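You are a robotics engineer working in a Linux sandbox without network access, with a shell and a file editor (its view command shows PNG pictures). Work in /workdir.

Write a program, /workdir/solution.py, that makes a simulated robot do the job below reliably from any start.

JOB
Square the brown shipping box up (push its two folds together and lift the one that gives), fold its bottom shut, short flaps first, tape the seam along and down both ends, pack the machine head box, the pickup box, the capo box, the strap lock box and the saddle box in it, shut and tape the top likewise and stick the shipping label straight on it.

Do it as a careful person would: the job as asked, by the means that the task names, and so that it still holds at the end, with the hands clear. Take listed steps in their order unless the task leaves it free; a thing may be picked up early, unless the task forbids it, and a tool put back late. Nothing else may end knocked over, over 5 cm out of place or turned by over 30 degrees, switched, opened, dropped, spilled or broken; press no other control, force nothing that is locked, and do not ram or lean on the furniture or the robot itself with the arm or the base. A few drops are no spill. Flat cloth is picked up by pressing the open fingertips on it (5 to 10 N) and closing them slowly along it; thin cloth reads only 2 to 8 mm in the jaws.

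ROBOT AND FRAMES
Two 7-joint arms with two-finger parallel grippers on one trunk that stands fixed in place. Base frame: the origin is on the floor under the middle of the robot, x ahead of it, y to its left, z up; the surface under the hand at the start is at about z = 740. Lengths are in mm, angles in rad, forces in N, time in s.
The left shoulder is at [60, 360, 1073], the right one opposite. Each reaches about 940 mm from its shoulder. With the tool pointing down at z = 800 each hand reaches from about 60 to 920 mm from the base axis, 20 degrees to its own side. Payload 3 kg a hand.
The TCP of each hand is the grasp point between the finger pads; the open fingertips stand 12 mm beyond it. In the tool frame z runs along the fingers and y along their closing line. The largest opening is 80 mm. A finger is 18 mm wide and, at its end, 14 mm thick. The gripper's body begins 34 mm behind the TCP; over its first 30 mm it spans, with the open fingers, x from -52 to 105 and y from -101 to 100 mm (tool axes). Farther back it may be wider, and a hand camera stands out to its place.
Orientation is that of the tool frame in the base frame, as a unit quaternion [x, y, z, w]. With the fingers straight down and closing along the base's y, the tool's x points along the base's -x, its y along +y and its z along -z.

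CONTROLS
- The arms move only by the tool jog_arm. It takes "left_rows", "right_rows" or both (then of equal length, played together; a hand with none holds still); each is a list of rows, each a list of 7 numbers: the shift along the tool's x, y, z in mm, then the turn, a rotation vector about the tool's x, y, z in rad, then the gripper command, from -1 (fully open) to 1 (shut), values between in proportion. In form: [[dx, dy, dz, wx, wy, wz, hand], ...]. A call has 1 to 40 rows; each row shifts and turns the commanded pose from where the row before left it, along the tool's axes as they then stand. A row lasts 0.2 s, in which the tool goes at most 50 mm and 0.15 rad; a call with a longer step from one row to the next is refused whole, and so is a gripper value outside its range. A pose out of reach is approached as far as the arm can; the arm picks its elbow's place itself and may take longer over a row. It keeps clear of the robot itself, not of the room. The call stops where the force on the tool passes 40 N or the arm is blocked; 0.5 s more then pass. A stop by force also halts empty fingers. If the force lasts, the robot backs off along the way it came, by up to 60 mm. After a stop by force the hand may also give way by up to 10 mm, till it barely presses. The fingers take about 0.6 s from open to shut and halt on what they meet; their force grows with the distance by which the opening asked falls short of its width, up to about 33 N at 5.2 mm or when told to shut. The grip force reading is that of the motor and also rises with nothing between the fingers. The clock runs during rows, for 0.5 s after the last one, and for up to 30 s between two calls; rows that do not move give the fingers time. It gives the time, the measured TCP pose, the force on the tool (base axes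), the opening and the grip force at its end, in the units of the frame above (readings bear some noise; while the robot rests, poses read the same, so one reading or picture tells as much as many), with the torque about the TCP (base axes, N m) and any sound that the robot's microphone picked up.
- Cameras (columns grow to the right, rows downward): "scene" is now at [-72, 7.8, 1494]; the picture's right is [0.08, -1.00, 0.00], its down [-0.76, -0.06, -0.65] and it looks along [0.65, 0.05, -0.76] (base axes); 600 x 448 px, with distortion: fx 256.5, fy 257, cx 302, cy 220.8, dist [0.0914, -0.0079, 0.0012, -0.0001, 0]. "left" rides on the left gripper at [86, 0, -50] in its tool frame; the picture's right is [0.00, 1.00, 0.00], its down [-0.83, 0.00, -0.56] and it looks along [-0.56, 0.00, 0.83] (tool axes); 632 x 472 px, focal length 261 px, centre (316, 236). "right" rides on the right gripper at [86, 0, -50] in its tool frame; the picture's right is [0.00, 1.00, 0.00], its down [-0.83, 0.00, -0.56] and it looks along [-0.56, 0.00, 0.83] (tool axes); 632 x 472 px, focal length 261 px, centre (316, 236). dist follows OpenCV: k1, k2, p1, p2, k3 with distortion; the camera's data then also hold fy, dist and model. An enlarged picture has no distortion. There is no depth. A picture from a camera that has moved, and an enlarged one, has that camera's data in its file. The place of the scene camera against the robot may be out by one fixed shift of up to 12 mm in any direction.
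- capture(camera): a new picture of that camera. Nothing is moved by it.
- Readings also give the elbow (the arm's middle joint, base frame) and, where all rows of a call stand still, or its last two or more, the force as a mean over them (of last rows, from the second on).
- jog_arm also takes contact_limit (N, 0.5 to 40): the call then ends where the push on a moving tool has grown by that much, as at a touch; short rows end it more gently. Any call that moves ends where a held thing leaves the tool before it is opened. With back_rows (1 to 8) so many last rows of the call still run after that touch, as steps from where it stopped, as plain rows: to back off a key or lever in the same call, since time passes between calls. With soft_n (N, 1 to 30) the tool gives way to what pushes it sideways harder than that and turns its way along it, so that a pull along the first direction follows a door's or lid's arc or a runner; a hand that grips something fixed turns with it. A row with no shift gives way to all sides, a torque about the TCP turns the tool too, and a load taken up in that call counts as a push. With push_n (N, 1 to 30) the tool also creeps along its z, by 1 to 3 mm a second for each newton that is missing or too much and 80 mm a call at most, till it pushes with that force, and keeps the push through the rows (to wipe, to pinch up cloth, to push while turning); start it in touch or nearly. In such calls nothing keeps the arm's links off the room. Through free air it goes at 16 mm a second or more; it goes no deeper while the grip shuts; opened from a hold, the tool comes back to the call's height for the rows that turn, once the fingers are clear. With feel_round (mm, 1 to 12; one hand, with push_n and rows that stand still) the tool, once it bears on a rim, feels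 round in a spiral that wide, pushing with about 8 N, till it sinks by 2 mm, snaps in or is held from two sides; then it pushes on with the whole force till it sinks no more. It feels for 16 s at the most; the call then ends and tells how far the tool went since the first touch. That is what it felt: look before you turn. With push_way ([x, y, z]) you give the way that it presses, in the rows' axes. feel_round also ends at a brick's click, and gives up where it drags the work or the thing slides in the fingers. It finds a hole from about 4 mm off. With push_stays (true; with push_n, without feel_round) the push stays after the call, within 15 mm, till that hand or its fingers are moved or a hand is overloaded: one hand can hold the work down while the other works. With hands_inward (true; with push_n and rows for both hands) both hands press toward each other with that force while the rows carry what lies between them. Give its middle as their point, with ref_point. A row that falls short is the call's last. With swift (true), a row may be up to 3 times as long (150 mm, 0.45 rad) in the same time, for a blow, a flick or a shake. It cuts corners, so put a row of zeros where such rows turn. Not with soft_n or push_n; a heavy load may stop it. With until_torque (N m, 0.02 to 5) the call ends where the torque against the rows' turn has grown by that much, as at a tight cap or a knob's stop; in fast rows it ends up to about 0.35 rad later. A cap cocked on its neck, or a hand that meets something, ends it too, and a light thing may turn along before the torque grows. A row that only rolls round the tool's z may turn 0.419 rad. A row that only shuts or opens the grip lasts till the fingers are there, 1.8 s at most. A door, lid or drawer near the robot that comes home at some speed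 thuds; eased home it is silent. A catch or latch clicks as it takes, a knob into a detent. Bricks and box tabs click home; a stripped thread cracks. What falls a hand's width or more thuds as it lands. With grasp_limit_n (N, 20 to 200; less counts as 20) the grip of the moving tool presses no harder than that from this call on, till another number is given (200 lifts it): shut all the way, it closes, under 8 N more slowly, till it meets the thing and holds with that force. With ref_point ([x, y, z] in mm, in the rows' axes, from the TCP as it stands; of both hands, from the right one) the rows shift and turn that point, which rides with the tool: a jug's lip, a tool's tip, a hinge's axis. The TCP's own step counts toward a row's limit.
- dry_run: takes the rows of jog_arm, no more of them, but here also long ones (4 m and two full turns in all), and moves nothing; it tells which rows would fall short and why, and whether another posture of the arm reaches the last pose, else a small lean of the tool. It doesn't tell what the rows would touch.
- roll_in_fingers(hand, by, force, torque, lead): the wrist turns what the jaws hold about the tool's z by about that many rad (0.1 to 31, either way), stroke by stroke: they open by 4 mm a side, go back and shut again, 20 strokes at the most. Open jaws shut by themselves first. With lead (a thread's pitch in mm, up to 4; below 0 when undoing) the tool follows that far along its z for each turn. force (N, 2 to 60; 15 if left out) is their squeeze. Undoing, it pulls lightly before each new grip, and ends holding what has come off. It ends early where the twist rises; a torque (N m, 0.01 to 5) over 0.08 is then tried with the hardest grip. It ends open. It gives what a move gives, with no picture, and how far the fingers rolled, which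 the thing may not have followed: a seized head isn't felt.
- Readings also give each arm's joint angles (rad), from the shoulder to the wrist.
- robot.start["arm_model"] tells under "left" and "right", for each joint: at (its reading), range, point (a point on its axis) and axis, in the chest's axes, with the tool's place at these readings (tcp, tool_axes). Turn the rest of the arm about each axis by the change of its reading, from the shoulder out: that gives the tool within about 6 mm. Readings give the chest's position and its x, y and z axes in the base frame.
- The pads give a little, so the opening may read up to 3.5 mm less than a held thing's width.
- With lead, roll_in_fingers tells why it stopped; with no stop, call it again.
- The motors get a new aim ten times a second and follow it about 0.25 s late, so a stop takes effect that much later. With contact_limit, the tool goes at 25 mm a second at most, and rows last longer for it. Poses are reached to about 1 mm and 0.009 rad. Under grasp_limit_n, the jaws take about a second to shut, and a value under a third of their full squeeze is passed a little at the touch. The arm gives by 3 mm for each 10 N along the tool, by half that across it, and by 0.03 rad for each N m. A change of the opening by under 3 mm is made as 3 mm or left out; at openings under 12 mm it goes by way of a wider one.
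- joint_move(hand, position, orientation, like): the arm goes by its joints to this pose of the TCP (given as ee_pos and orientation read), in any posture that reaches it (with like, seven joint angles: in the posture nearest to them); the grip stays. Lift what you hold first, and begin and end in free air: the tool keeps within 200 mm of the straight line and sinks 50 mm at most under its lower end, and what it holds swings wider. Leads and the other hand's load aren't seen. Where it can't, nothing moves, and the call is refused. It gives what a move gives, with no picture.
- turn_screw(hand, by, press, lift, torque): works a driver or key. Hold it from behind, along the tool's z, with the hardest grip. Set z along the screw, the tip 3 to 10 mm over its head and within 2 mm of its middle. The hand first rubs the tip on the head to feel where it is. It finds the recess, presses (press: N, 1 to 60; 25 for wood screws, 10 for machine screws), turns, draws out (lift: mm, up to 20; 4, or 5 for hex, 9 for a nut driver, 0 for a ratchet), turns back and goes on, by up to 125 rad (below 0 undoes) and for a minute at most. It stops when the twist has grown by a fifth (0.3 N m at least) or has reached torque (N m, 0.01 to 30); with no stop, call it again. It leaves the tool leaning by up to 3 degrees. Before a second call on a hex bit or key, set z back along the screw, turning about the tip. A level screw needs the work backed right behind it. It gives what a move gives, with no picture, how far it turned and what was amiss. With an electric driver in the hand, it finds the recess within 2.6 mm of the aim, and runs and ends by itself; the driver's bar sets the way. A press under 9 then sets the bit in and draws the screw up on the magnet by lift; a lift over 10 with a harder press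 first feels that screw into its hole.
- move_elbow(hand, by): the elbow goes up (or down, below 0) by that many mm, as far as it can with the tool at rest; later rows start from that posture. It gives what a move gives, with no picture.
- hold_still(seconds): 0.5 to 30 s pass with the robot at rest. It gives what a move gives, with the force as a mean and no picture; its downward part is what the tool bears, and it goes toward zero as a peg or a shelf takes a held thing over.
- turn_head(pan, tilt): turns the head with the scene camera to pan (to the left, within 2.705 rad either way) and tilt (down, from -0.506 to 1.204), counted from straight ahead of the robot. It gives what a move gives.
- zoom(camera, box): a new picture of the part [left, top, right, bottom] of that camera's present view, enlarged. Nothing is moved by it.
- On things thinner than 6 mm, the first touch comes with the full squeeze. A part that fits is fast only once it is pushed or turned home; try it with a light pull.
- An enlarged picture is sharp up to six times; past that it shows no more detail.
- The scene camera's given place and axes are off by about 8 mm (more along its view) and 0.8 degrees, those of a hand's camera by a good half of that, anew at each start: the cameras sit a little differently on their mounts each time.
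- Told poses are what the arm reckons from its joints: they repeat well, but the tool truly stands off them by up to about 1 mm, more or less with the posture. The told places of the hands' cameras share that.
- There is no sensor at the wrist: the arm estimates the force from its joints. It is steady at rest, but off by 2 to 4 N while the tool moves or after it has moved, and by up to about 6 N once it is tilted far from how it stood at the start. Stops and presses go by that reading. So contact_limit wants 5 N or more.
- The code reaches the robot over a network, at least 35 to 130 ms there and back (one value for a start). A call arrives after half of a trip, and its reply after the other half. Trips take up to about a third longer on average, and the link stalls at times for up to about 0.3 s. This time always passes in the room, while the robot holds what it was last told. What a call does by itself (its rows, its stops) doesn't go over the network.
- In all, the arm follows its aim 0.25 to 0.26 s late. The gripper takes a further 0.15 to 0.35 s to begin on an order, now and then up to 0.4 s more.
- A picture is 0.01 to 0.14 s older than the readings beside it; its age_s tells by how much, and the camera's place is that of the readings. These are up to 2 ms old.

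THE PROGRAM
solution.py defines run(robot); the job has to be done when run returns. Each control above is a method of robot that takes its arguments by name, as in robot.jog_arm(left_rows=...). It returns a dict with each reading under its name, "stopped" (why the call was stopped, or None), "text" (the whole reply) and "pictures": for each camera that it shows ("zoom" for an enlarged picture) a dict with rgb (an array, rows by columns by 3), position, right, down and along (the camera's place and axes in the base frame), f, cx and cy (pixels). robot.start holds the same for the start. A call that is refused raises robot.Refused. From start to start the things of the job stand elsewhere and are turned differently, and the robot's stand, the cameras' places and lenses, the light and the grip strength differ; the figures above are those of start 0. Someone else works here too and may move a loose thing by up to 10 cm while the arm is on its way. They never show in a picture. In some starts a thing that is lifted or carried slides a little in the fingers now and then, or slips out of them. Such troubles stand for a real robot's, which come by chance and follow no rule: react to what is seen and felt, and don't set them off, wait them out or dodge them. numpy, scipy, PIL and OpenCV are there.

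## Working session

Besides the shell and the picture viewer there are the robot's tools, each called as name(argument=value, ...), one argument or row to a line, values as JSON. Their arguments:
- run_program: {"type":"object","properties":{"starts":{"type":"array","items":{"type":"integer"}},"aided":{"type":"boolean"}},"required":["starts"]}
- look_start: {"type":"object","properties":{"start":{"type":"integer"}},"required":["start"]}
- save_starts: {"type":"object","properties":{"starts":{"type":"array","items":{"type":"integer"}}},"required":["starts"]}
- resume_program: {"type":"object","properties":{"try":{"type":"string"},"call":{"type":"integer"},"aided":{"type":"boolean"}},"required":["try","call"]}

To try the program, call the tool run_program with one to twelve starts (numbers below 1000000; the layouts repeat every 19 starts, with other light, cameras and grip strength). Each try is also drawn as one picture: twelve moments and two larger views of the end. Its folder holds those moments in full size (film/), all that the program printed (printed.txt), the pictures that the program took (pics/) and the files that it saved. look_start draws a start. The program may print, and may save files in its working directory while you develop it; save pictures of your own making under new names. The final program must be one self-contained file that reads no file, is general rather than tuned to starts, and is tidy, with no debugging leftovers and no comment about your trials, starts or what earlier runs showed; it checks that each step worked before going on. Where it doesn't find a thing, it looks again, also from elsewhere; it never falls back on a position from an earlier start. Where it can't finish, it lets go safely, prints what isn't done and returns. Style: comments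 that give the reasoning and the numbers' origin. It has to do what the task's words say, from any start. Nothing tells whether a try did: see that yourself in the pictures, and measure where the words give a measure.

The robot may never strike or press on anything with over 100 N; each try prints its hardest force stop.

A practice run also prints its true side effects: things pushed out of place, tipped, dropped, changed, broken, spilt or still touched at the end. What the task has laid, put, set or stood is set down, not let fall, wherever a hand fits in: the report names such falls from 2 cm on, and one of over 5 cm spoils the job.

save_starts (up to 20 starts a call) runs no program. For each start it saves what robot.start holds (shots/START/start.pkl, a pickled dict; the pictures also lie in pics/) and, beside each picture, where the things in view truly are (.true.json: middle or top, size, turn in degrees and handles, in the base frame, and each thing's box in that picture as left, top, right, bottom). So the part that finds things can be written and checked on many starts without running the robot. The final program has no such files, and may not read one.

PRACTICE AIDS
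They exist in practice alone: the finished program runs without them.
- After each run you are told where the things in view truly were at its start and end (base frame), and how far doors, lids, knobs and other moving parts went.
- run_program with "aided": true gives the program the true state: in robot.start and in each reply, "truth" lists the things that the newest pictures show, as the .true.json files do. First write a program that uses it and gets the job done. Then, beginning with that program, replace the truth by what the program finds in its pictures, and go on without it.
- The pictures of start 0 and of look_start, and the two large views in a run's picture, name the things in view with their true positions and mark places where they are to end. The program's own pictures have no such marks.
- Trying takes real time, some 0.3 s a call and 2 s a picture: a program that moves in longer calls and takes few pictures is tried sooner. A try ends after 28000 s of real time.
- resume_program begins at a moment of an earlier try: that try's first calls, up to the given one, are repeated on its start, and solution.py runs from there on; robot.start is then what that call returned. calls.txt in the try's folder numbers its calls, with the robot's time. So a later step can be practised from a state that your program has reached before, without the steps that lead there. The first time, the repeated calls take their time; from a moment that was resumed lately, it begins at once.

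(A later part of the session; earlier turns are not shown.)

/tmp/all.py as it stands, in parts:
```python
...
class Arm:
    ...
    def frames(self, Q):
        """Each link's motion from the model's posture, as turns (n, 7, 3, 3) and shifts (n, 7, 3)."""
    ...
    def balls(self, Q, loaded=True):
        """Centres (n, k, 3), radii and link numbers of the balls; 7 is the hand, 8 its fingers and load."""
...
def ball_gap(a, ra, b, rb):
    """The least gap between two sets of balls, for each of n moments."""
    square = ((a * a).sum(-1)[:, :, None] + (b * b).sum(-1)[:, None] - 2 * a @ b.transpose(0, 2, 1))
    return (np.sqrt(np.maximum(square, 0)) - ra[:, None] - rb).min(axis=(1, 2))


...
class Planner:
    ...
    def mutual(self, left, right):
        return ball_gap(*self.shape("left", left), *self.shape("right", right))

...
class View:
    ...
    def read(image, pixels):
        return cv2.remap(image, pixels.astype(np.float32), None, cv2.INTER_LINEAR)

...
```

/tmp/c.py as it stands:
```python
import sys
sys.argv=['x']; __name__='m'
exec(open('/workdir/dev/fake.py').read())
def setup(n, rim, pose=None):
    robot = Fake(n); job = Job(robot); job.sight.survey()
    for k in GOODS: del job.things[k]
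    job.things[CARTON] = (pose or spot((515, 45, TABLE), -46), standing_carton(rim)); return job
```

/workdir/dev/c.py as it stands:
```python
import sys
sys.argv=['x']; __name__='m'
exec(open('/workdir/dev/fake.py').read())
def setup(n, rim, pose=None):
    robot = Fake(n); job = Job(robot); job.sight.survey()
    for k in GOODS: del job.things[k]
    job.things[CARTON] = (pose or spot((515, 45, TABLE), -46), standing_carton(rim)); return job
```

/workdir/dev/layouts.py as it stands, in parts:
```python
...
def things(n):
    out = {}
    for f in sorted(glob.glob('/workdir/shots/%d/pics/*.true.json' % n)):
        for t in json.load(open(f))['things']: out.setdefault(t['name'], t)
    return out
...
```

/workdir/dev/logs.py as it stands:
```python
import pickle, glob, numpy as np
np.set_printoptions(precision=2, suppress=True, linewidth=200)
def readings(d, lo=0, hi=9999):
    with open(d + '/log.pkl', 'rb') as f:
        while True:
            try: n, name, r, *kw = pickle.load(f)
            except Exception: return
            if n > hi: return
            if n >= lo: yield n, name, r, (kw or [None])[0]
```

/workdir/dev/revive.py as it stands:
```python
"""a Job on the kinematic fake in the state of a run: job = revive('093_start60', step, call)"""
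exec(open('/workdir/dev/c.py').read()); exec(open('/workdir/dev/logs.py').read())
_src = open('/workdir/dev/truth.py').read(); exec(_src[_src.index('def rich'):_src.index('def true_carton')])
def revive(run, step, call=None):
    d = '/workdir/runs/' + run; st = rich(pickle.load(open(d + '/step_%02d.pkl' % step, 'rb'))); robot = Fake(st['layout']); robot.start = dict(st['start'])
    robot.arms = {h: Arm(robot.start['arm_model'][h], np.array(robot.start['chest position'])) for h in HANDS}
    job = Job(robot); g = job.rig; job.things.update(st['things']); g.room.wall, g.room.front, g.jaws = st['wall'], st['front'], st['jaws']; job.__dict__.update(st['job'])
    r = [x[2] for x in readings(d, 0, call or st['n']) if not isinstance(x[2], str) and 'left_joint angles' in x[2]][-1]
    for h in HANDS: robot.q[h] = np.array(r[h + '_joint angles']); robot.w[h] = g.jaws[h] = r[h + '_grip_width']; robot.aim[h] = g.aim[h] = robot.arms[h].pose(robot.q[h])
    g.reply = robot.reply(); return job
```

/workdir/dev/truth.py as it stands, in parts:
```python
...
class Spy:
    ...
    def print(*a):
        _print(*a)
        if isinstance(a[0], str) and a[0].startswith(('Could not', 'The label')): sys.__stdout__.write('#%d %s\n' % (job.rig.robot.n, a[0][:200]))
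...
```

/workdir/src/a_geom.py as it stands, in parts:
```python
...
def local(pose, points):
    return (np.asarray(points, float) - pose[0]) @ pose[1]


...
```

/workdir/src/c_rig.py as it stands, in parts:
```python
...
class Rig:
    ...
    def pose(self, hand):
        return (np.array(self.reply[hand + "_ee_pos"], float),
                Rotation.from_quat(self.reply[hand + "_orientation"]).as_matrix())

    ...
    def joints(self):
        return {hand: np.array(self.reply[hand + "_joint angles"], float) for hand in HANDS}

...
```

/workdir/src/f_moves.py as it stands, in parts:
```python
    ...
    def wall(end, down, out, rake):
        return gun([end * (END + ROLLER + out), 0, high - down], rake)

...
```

```bash
cd /workdir; awk '/== step 2/,0' runs/100_start88/trace.txt | sed 's/  */ /g' | cut -c1-210 | head -24; echo; awk '/== step 4/,0' runs/100_start89/trace.txt | sed 's/  */ /g' | cut -c1-210 | head -28
```

```text
== step 2 at call 55, clock 111, real 563: open the flat carton
 plan (25,) -0.3
 posture off by 0.18
 129 #69 key = self.ready({key: within(befo l F[-2. 0. 0.6] d[-0.1 0.1 -0.2] T0.10 w39.8 | r F[ 1.1 0.4 -0.5] d[ 0.2 -0.1 0.1] T0.00 w10.3
 look #72 carton slr share 0.95 of 1292 moved [-1.1 0.3] -0.1 ERR [-0. 0.9] 0.1 BOX [372.0, 176.0, 742.0] y-91.0 t0 lw:2 rw:2 4s
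 132 #73 move(chain([over, near])) l F[-0.2 -1.4 0.9] d[-0.5 0.1 0.1] T0.20 w39.8 | r F[0.4 1.3 1.1] d[-0.5 -0.4 0.8] T-0.11 w10.3
 134 #74 move(down, contact_limit=12) l F[-0.5 -2.4 1.3] d[0.1 0. 0.2] T0.21 w39.8 | r F[0.7 2.1 3.9] d[-0. -0.2 1.6] T-0.11 w10.3
 145 #76 move(push) l F[-0.7 7.6 2.1] d[0.7 2. 0.1] T-0.53 w39.8 | r F[ 1.9 -5.3 11. ] d[ 0.1 -0.5 2.7] T-0.02 w10.3
 NOTE #77 jog_arm ['the left forearm leant on something, up to 53 N', 'stopped in row 8 (left hand): the arm was blocked (forearm on something outside); the commanded pose is now the measured one']
 147 #77 move(away) l F[-1.4 -0.7 0.7] d[0. 0. 0.] T0.14 w39.8 | r F[ 0. -1. -1.] d[0. 0. 0.] T-0.13 w10.3
Could not open the flat carton: stopped in row 8 (left hand): the arm was blocked (forearm on something outside); the commanded pose is now the measured one.
 150 #79 self.grip({hand: min(80, self.open l F[-1.5 0.9 -0.1] d[-0.1 1.1 0.2] T-0.09 w59.8
 151 #80 self.move({hand: [shifted(self.aim l F[-0.8 -0.4 0. ] d[-0.3 1.2 0.2] T0.09 w59.8
 plan (-190, 0, -1) 0.8
 199 #96 key = self.ready({key: within(befo r F[-0.4 1.1 -1.4] d[-0.4 0.1 0.2] T0.02 w50.4
 look #99 tape gun slr share 0.78 of 1645 moved [-0.8 -0.9] -0.3 ERR [0.8 0.2] 0.4 4s
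 202 #100 move(chain([over, near])) r F[ 0.9 0.7 -0.5] d[-0.1 -0.3 0. ] T-0.09 w50.4
 204 #101 move(down, contact_limit=12) r F[-0.8 1.3 0.7] d[ 0.3 -0.4 0. ] T-0.10 w50.4
 206 #102 if not take({"right": HANDLE_WIDTH r F[-0.8 1.5 1.1] d[ 0.2 -0.4 0. ] T-0.26 w22.0
 208 #103 move(drag, step=6, turn=0.04) r F[1.4 2.6 0.2] d[-0.2 -0.7 -0.3] T-0.27 w22.0
 210 #104 grip({"right": 50}) r F[ 0.5 2.3 -0.4] d[-0.3 -0.7 -0.4] T-0.22 w49.9
 211 #105 move(lift) r F[ 0.1 1.6 -0.9] d[-0.4 -0.2 0. ] T-0.15 w49.9
 look #108 tape gun slr share 0.85 of 1539 moved [ 0.1 -0.7] 0.1 ERR [0.3 0.6] 0.0 2s
 plan (25,) 0.2

== step 4 at call 86, clock 140, real 475: set it square
 plan (1, 1) 1.5
 151 #97 key = self.ready({key: within(befo l F[-1.4 -0.2 -0.2] d[0. 0.1 0.3] T-0.03 w49.9 | r F[-0.7 0.5 2.2] d[ 0. -0.4 0.2] T-0.13 w50.4
 look #100 carton slr share 0.92 of 4068 moved [ 0.2 -0.7] -0.3 ERR [0.4 0.3] -0.3 BOX [429.0, 146.0, 877.0] y-95.0 t90 lw:38.7 rw:38.7 4s
 154 #101 move(chain([over, down]), step=25) l F[-1.9 1.3 0.2] d[-0.1 -0.2 -0.4] T-0.13 w49.9 | r F[-0.6 0.7 1.3] d[-0. -0.1 -0.2] T-0.09 w50.4
 156 #102 if not take({"left": BOARD, "right l F[-1.4 0.9 0. ] d[-0.4 -0.1 0.1] T-0.18 w3.5 | r F[-0.8 1. 0.8] d[-0. -0.2 -0.3] T0.06 w3.5
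 162 #103 move(racked, step=20, turn=0.1) l F[-1.2 1.7 -2.4] d[0.6 0.2 0.4] T-0.22 w3.5 | r F[-0.9 0.4 0.2] d[-1. 0.1 -0.4] T-0.22 w3.5
 163 #104 move(stood) l F[-0.5 -0.4 1.5] d[ 0.4 -0.1 0.3] T-0.16 w3.5 | r F[-2.3 0.5 0.6] d[-0.7 -0.4 0.3] T-0.03 w3.5
 165 #105 grip({"left": 40, "right": 40}) l F[ 0.1 -0.2 0.1] d[ 0.4 -0.1 0.4] T-0.15 w40.5 | r F[-2.9 0.6 1.1] d[-0.7 -0.5 0.2] T-0.07 w40.5
 166 #106 move(away) l F[-0.2 0.8 -2.4] d[0.7 0.2 0.2] T-0.21 w40.5 | r F[-0.5 0.6 1.4] d[-0.8 -0. -0.2] T-0.16 w40.5
 look #109 carton slr share 0.91 of 3692 moved [-0.3 -1. ] -0.1 [89.6] ERR [1.5 1.7] -0.6 BOX [431.0, -18.0, 877.0] y-44.0 t90 lw:89.6 rw:89.6 5s
== step 5 at call 109, clock 166, real 540: fold its bottom shut
 plan (-1,) 0.5
 179 #121 key = self.ready({key: within(befo l F[ 0.8 -0.1 -1.9] d[0.1 0.2 0.5] T0.06 w50.4 | r F[-2.3 -0.8 -0.2] d[ 0.1 -0.2 0.1] T-0.09 w0.0
 look #124 carton slr share 0.91 of 3157 moved [-0.2 0.6] -0.1 ERR [1.7 1.1] -0.5 BOX [431.0, -18.0, 877.0] y-44.0 t90 lw:89.6 rw:89.6 2s
 182 #125 move(chain([over, down]), step=25) l F[-0.6 -1. -0.5] d[-0. -0.3 -0.1] T-0.10 w50.4 | r F[-1.6 0.3 -0.1] d[ 0.1 -0.6 0.1] T-0.06 w0.0
 184 #126 if not take({"left": BOARD}): l F[ 0.3 -0.9 -1.3] d[-0.2 -0.3 0.3] T-0.08 w3.5
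 187 #127 move(bend, step=8, turn=0.06) l F[-1.1 -1.3 2.5] d[ 1. -0.2 0.1] T-0.25 w3.5
 193 #128 move(push, step=8) r F[ 5.5 -6.3 24.8] d[ 5.9 -3.6 10.4] T-0.17 w0.0
 194 #129 grip({"left": 80}) l F[-0.3 -3.3 -0.6] d[ 0.2 0.2 -0.6] T0.11 w79.8 | r F[ 0.3 -0.6 12.3] d[ 1.8 -0.4 4.8] T-0.16 w0.0
 200 #130 move(hook, step=10) l F[-0.6 0.8 6. ] d[ 1. -0.3 1.9] T0.05 w79.6
 202 #131 move(across, step=25, jaws={"right r F[-1.3 2.3 0.6] d[-0.1 -0. -0. ] T-0.36 w40.0
 203 #132 move(inward, step=15) l F[-2. 2. 6.8] d[0.2 0.1 2.1] T0.04 w79.8 | r F[ 1.1 -3.6 3.2] d[ 1.8 -2.4 1.1] T-0.09 w39.8
 205 #133 if not take({"right": BOARD}): l F[-2.1 -0.1 5.9] d[-0.2 -1.3 2.3] T-0.08 w79.8 | r F[ 0.6 -0.7 0.6] d[ 0.9 -0.6 0.3] T-0.35 w0.0
Could not fold its bottom shut: the long flap is not in the fingers.
 208 #135 self.grip({hand: min(80, self.open l F[-2. 0.5 5.6] d[ 0.1 -0.9 2.3] T-0.17 w79.8 | r F[-1.5 -1.9 0.4] d[ 0.1 -1.2 0.7] T-0.25 w20.0
 209 #136 self.move({hand: [shifted(self.aim l F[-2.2 0.4 5.8] d[ 0.2 -0.9 2.2] T-0.17 w79.8 | r F[-2.3 0.4 -0.2] d[-0.6 0. 0.6] T-0.24 w20.0
 210 #137 self.move({hand: [shifted(self.aim r F[-1.6 0.4 0.2] d[0.2 0.1 0.6] T-0.36 w20.0
```

```bash
cd /workdir && ls runs/100_start89/film runs/100_start88/film | tr '\n' ' '; for d in runs/100_start* runs/096_start*; do grep -E "move\(push, step=8" $d/trace.txt | sed 's/  */ /g' | cut -d' ' -f6- | cut -c1-60 | tr '\n' '|'; echo $d; done; cat > /tmp/a.py <<'E'
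exec(open('/workdir/dev/revive.py').read())
np.set_printoptions(precision=2, suppress=True)
for call in (74,75,76,77):
    job = revive('100_start88', 2, call); g = job.rig; q = g.joints()
    c, r, link = g.planner.arms['left'].balls(q['left'][None])
    print(call, q['left'], g.pose('left')[0], 'mutual %.0f' % g.planner.mutual(q['left'][None], q['right'][None])[0])
    for name in ['wall'] + list(job.things):
        gaps = ((c - g.room.wall[0]) @ g.room.wall[1] - r)[0] if name == 'wall' else np.minimum.reduce([s.gaps(local(job.things[name][0], c[0])) for s in job.things[name][1]]) - r
        m = (link >= 2) & (link < 7); k = np.flatnonzero(m)[gaps[m].argmin()]
        if gaps[k] < 60: print('    ', name, '%.0f' % gaps[k], 'link', link[k], c[0, k])
    a, b = np.isin(link, [4,5,6]), np.isin(link, [0,1,2]); print('     own %.0f' % ball_gap(c[:, a], r[a], c[:, b], r[b])[0])
E
python3 /tmp/a.py
```

```text
runs/100_start88/film: 00_0s.png 01_18s.png 02_32s.png 03_83s.png 04_104s.png 05_129s.png 06_151s.png 07_206s.png 08_279s.png 09_327s.png 10_385s.png 11_455s.png  runs/100_start89/film: 00_0s.png 01_27s.png 02_81s.png 03_124s.png 04_156s.png 05_195s.png 06_252s.png 07_314s.png 08_395s.png 09_563s.png 10_695s.png 11_789s.png r F[1.8 1.5 4.5] d[0. 0.5 3.1] T0.33 w0.0|r F[0.6 0.6 6.2] d[1. 0.4 2.7] T0.00 w0.0|runs/100_start82
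r F[ 2.1 -0.5 10.3] d[0.8 0.5 4.4] T-0.09 w0.0|r F[ 3.1 -2.1 7.6] d[-0.1 0.7 3.1] T0.04 w0.0|runs/100_start84
l F[-5.3 5.5 -0.1] d[-0.4 0.5 -0.9] T-0.36 w3.5 | r F[ 5. -6|r F[ 1.2 -3. 9.8] d[ 0.7 -0.4 3. ] T-0.23 w0.0|runs/100_start85
l F[-1.8 6.4 -0.6] d[-0.9 0.5 -0.9] T-0.11 w3.2 | r F[ 3.2 -|r F[-0.5 1.4 9.6] d[ 0.2 -0.1 3.4] T-0.66 w0.0|runs/100_start86
runs/100_start88
r F[ 5.5 -6.3 24.8] d[ 5.9 -3.6 10.4] T-0.17 w0.0|runs/100_start89
r F[0.6 0.7 6.2] d[0.2 0.2 2.9] T-0.30 w0.0|l F[-0.9 3.5 -3.5] d[-0.5 0.2 -1. ] T-0.27 w3.5 | r F[ 0.4 -|runs/100_start90
l F[-3.8 0.5 5.4] d[ 0.3 0.3 -0.2] T-0.50 w3.2 | r F[ 0.7 -1|r F[ 1.5 -0.2 3.9] d[0.5 0.5 3.3] T0.46 w0.0|runs/100_start91
l F[-2.7 4.6 0.6] d[0.1 0.2 0.1] T-0.38 w3.4 | r F[-1.9 1.5 |r F[-1.4 0.6 8.5] d[ 0.7 -0.1 2.8] T-0.09 w0.0|runs/096_start57
r F[1.5 3.1 8.3] d[ 0.4 -0.1 2.7] T-0.40 w0.0|r F[4. 3.4 8.5] d[0.8 0.4 3.1] T-0.35 w0.0|runs/096_start58
r F[-0.9 1.7 6.8] d[-0.3 -0.1 2.5] T0.03 w0.0|r F[-0.6 3.8 7.4] d[0.8 0.2 2.7] T-0.17 w0.0|runs/096_start59
r F[1.4 1.3 5.1] d[-0.2 0.6 2. ] T-0.01 w0.0|r F[2.4 0. 7. ] d[ 0.7 -0.3 2.9] T-0.07 w0.0|runs/096_start61
r F[ 0.8 -0.2 9.5] d[0.6 0.7 2.8] T0.02 w0.0|r F[ 1.3 -1.5 8.3] d[0.5 0.7 3.4] T0.10 w0.0|runs/096_start62
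r F[1.9 0.3 6.7] d[0.1 0.9 2.5] T0.08 w0.0|r F[3. 0.3 8.3] d[ 0.5 -0. 3.2] T-0.12 w0.0|runs/096_start64
r F[ 0.3 -1.4 7. ] d[0.5 0.2 4.1] T0.21 w0.0|runs/096_start73
r F[-0.7 0. 10.6] d[ 0.5 -0.2 3.9] T-0.20 w0.0|r F[-1.5 1. 7.1] d[0.5 0.3 3.4] T-0.23 w0.0|runs/096_start74
74 [-0.2   0.34  0.34  2.83  0.27 -0.03 -1.74] [398.8  306.66 754.69] mutual 237
     own 74
75 [-0.29  0.35  0.42  2.83  0.27 -0.02 -1.74] [400.41 301.39 757.08] mutual 56
     wall 54 link 2 [ 246.3   431.89 1337.21]
     own 74
76 [-0.24  0.35  0.38  2.83  0.27 -0.03 -1.73] [398.84 301.   754.37] mutual 15
     wall 59 link 2 [ 249.38  426.43 1336.45]
     own 74
77 [-0.16  0.35  0.36  2.83  0.28 -0.04 -1.69] [399.83 284.39 756.04] mutual 90
     own 74
```

```bash
cd /workdir && cat > /tmp/a.py <<'E'
exec(open('/workdir/dev/revive.py').read())
np.set_printoptions(precision=2, suppress=True)
for run,step,call in (('092_start74',9,393),('092_start75',5,228),('092_start75',5,292),('100_start88',2,76),('100_start88',2,77),('096_start73',2,103)):
    job = revive(run, step, call); g = job.rig; q = g.joints(); arm=g.planner.arms['left']
    turns, shifts = arm.frames(q['left'][None]); P=lambda j,k: turns[0,j]@arm.points[k]+shifts[0,j]
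    print(run, call, q['left'], 'tcp', g.pose('left')[0], 'z', g.pose('left')[1][:,2], 'wrist', P(4,4), 'elbow', P(2,3), 'wristaxis', turns[0,4]@arm.axes[5], 'wall', g.room.wall[0][1])
print(local(arm.tool, arm.points[4]), local(arm.tool, arm.points[5]), local(arm.tool, arm.points[6]))
E
python3 /tmp/a.py; grep -n -B2 -A1 "leant" runs/092_start74/trace.txt runs/092_start75/trace.txt | sed 's/  */ /g' | cut -c1-170 | head -12; python3 - <<'E'
import cv2, numpy as np
a=[cv2.imread('/workdir/runs/'+p) for p in ('100_start88/film/05_129s.png','100_start88/film/06_151s.png','100_start89/film/05_195s.png','100_start89/film/06_252s.png')]
print(a[0].shape); cv2.imwrite('/tmp/m.png', np.vstack([np.hstack(a[:2]),np.hstack(a[2:])]))
E
```

```text
092_start74 393 [ 1.8   1.37 -1.3   2.1   1.52  1.23  0.49] tcp [524.83  74.18 786.17] z [ 0.  0. -1.] wrist [439.42  50.85 992.97] elbow [  66.51   36.3  1115.28] wristaxis [-0.26  0.97  0.  ] wall 547.6763590243725
092_start75 228 [-0.13  1.    0.56  1.04  0.3   1.78 -2.19] tcp [672.31 111.87 962.21] z [-0.65 -0.49 -0.58] wrist [ 740.23  253.28 1123.27] elbow [ 366.59  357.12 1185.66] wristaxis [ 0.03  0.74 -0.67] wall 545.8966094049123
092_start75 292 [-0.13  0.97  0.54  1.09  0.32  1.75 -2.2 ] tcp [667.94 111.76 959.19] z [-0.65 -0.49 -0.58] wrist [ 734.96  252.14 1121.53] elbow [ 363.62  358.07 1193.43] wristaxis [ 0.02  0.75 -0.66] wall 545.8966094049123
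100_start88 76 [-0.24  0.35  0.38  2.83  0.27 -0.03 -1.73] tcp [398.84 301.   754.37] z [-0.   -0.12 -0.99] wrist [311.89 313.54 961.38] elbow [ 242.54  372.32 1343.54] wristaxis [-0.14  0.98 -0.12] wall 545.4613515372895
100_start88 77 [-0.16  0.35  0.36  2.83  0.28 -0.04 -1.69] tcp [399.83 284.39 756.04] z [ 0.01 -0.11 -0.99] wrist [310.59 299.56 961.9 ] elbow [ 242.21  359.57 1344.04] wristaxis [-0.09  0.99 -0.11] wall 545.4613515372895
096_start73 103 [-0.03  0.52  0.13  2.38  0.18  0.19 -1.21] tcp [556.84 307.46 754.29] z [ 0.05 -0.1  -0.99] wrist [459.14 320.02 956.58] elbow [ 287.14  356.71 1307.78] wristaxis [-0.1   0.99 -0.11] wall 595.8365322180812
[  83.02  -29.08 -207.07] [  83.02  -29.08 -207.07] [  -0.02   -0.06 -100.  ]
runs/092_start74/trace.txt-223- 623 #391 move(shove[0], step=15) l F[-0.8 -0.6 1.5] d[-0.2 -0.7 -0.3] T-0.09 w58.3
runs/092_start74/trace.txt-224- 626 #392 grip({hand: 0}) l F[-0.2 -0.8 0.8] d[ 0. -0.4 -0.4] T-0.04 w0.7
runs/092_start74/trace.txt:225: NOTE #393 jog_arm ['the left forearm leant on something, up to 7 N']
runs/092_start74/trace.txt-226- 628 #393 move(shove[1], step=6) l F[-1.2 -1. 0.1] d[-0.2 -0.1 -0.1] T-0.08 w0.7
--
runs/092_start75/trace.txt-128- 361 #226 self.move({hand: [shifted(self.aim l F[ 0.8 -0.5 17.8] d[ 1.1 -1. 9. ] T0.32 w79.9 | r F[ 2.5 0.5 -2.5] d[0. 0. 0.] T0.32 w22.0
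runs/092_start75/trace.txt-129- 362 #227 self.grip({hand: min(80, self.open l F[ 0.8 -0.5 17.8] d[ 1.1 -1. 9. ] T0.33 w79.9
runs/092_start75/trace.txt:130: NOTE #228 jog_arm ['the left forearm leant on something, up to 24 N']
runs/092_start75/trace.txt-131- 363 #228 self.move({hand: [shifted(self.aim l F[ 0.1 -1.1 -1.2] d[0.8 1.2 1.4] T0.02 w79.9 | r F[ 9.2 -9.7 -20.7] d[ 8. -6.4 -12.2] T-1.04
runs/092_start75/trace.txt-132- plan 0 1.5
runs/092_start75/trace.txt:133: NOTE #229 joint_move ['the left forearm leant on something, up to 24 N']
runs/092_start75/trace.txt-134- NOTE #232 joint_move ['heard: snap']
(400, 640, 3)
```

View /tmp/m.png

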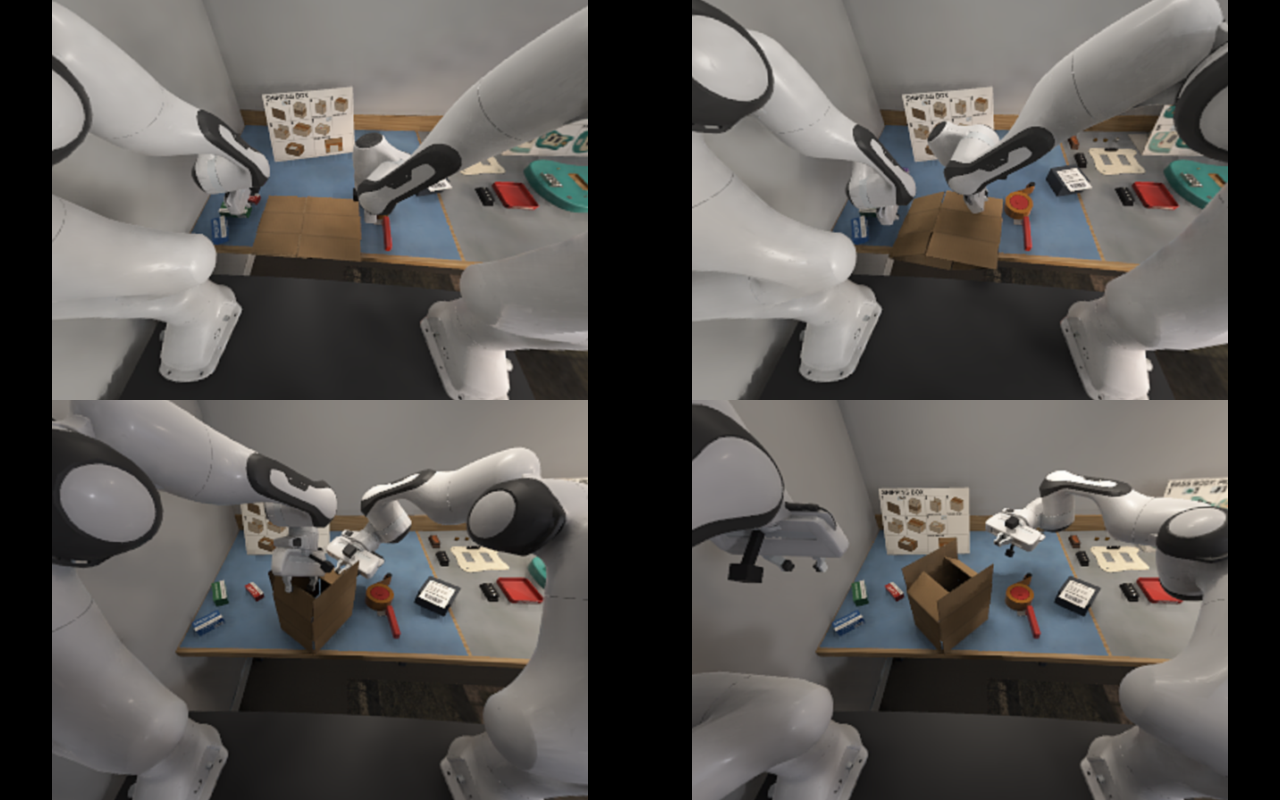

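```bash
cd /workdir; ls; wc -l src/*; cat mk.sh
```

```text
__pycache__
dev
mk.sh
old
pics
runs
shots
solution.py
src
start0
   156 src/a_geom.py
   410 src/b_arm.py
   227 src/c_rig.py
   108 src/d_things.py
   433 src/e_sight.py
   361 src/f_moves.py
   629 src/g_job.py
     9 src/h_run.py
  2333 total
#!/bin/bash
# ./mk.sh 'python lines' : development build with the harness;  ./mk.sh final : the plain program
cd /workdir
if [ "$1" == final ]; then cat src/*.py > solution.py; else (cat src/*.py dev/world.py dev/truth.py; for a in "$@"; do if [ -f "$a" ]; then cat "$a"; else echo "$a"; fi; done) > solution.py; fi
python3 -m py_compile solution.py; date
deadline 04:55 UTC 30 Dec
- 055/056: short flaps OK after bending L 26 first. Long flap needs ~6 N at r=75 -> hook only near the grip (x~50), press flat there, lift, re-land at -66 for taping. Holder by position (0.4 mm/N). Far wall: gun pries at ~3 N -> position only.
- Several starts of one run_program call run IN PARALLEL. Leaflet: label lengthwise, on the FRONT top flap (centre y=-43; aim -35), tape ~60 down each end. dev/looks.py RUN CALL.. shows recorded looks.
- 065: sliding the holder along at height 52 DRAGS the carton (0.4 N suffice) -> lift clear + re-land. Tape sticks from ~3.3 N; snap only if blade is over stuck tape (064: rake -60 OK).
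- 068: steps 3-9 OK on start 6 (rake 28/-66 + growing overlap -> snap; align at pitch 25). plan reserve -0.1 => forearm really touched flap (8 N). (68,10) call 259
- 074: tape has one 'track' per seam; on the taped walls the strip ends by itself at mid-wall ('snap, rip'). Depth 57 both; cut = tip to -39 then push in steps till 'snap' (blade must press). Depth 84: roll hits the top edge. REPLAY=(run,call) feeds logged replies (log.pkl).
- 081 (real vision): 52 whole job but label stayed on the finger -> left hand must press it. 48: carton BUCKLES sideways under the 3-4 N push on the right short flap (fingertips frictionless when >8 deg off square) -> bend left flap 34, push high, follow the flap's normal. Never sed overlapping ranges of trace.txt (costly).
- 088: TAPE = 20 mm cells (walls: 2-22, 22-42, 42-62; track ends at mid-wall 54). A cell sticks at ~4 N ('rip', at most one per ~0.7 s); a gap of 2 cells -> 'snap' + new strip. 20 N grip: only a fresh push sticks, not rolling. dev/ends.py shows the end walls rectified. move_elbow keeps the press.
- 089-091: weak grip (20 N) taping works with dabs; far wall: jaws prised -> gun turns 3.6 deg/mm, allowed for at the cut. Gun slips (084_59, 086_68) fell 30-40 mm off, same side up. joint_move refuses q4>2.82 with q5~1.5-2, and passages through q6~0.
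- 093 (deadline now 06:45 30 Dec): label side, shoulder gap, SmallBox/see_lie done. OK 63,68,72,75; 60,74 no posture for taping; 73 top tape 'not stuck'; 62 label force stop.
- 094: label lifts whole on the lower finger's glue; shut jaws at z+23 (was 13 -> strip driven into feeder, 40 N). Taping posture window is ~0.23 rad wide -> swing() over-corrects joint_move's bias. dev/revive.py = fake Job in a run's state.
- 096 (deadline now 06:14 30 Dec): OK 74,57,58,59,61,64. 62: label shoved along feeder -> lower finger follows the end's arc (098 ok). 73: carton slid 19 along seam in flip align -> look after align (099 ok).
```

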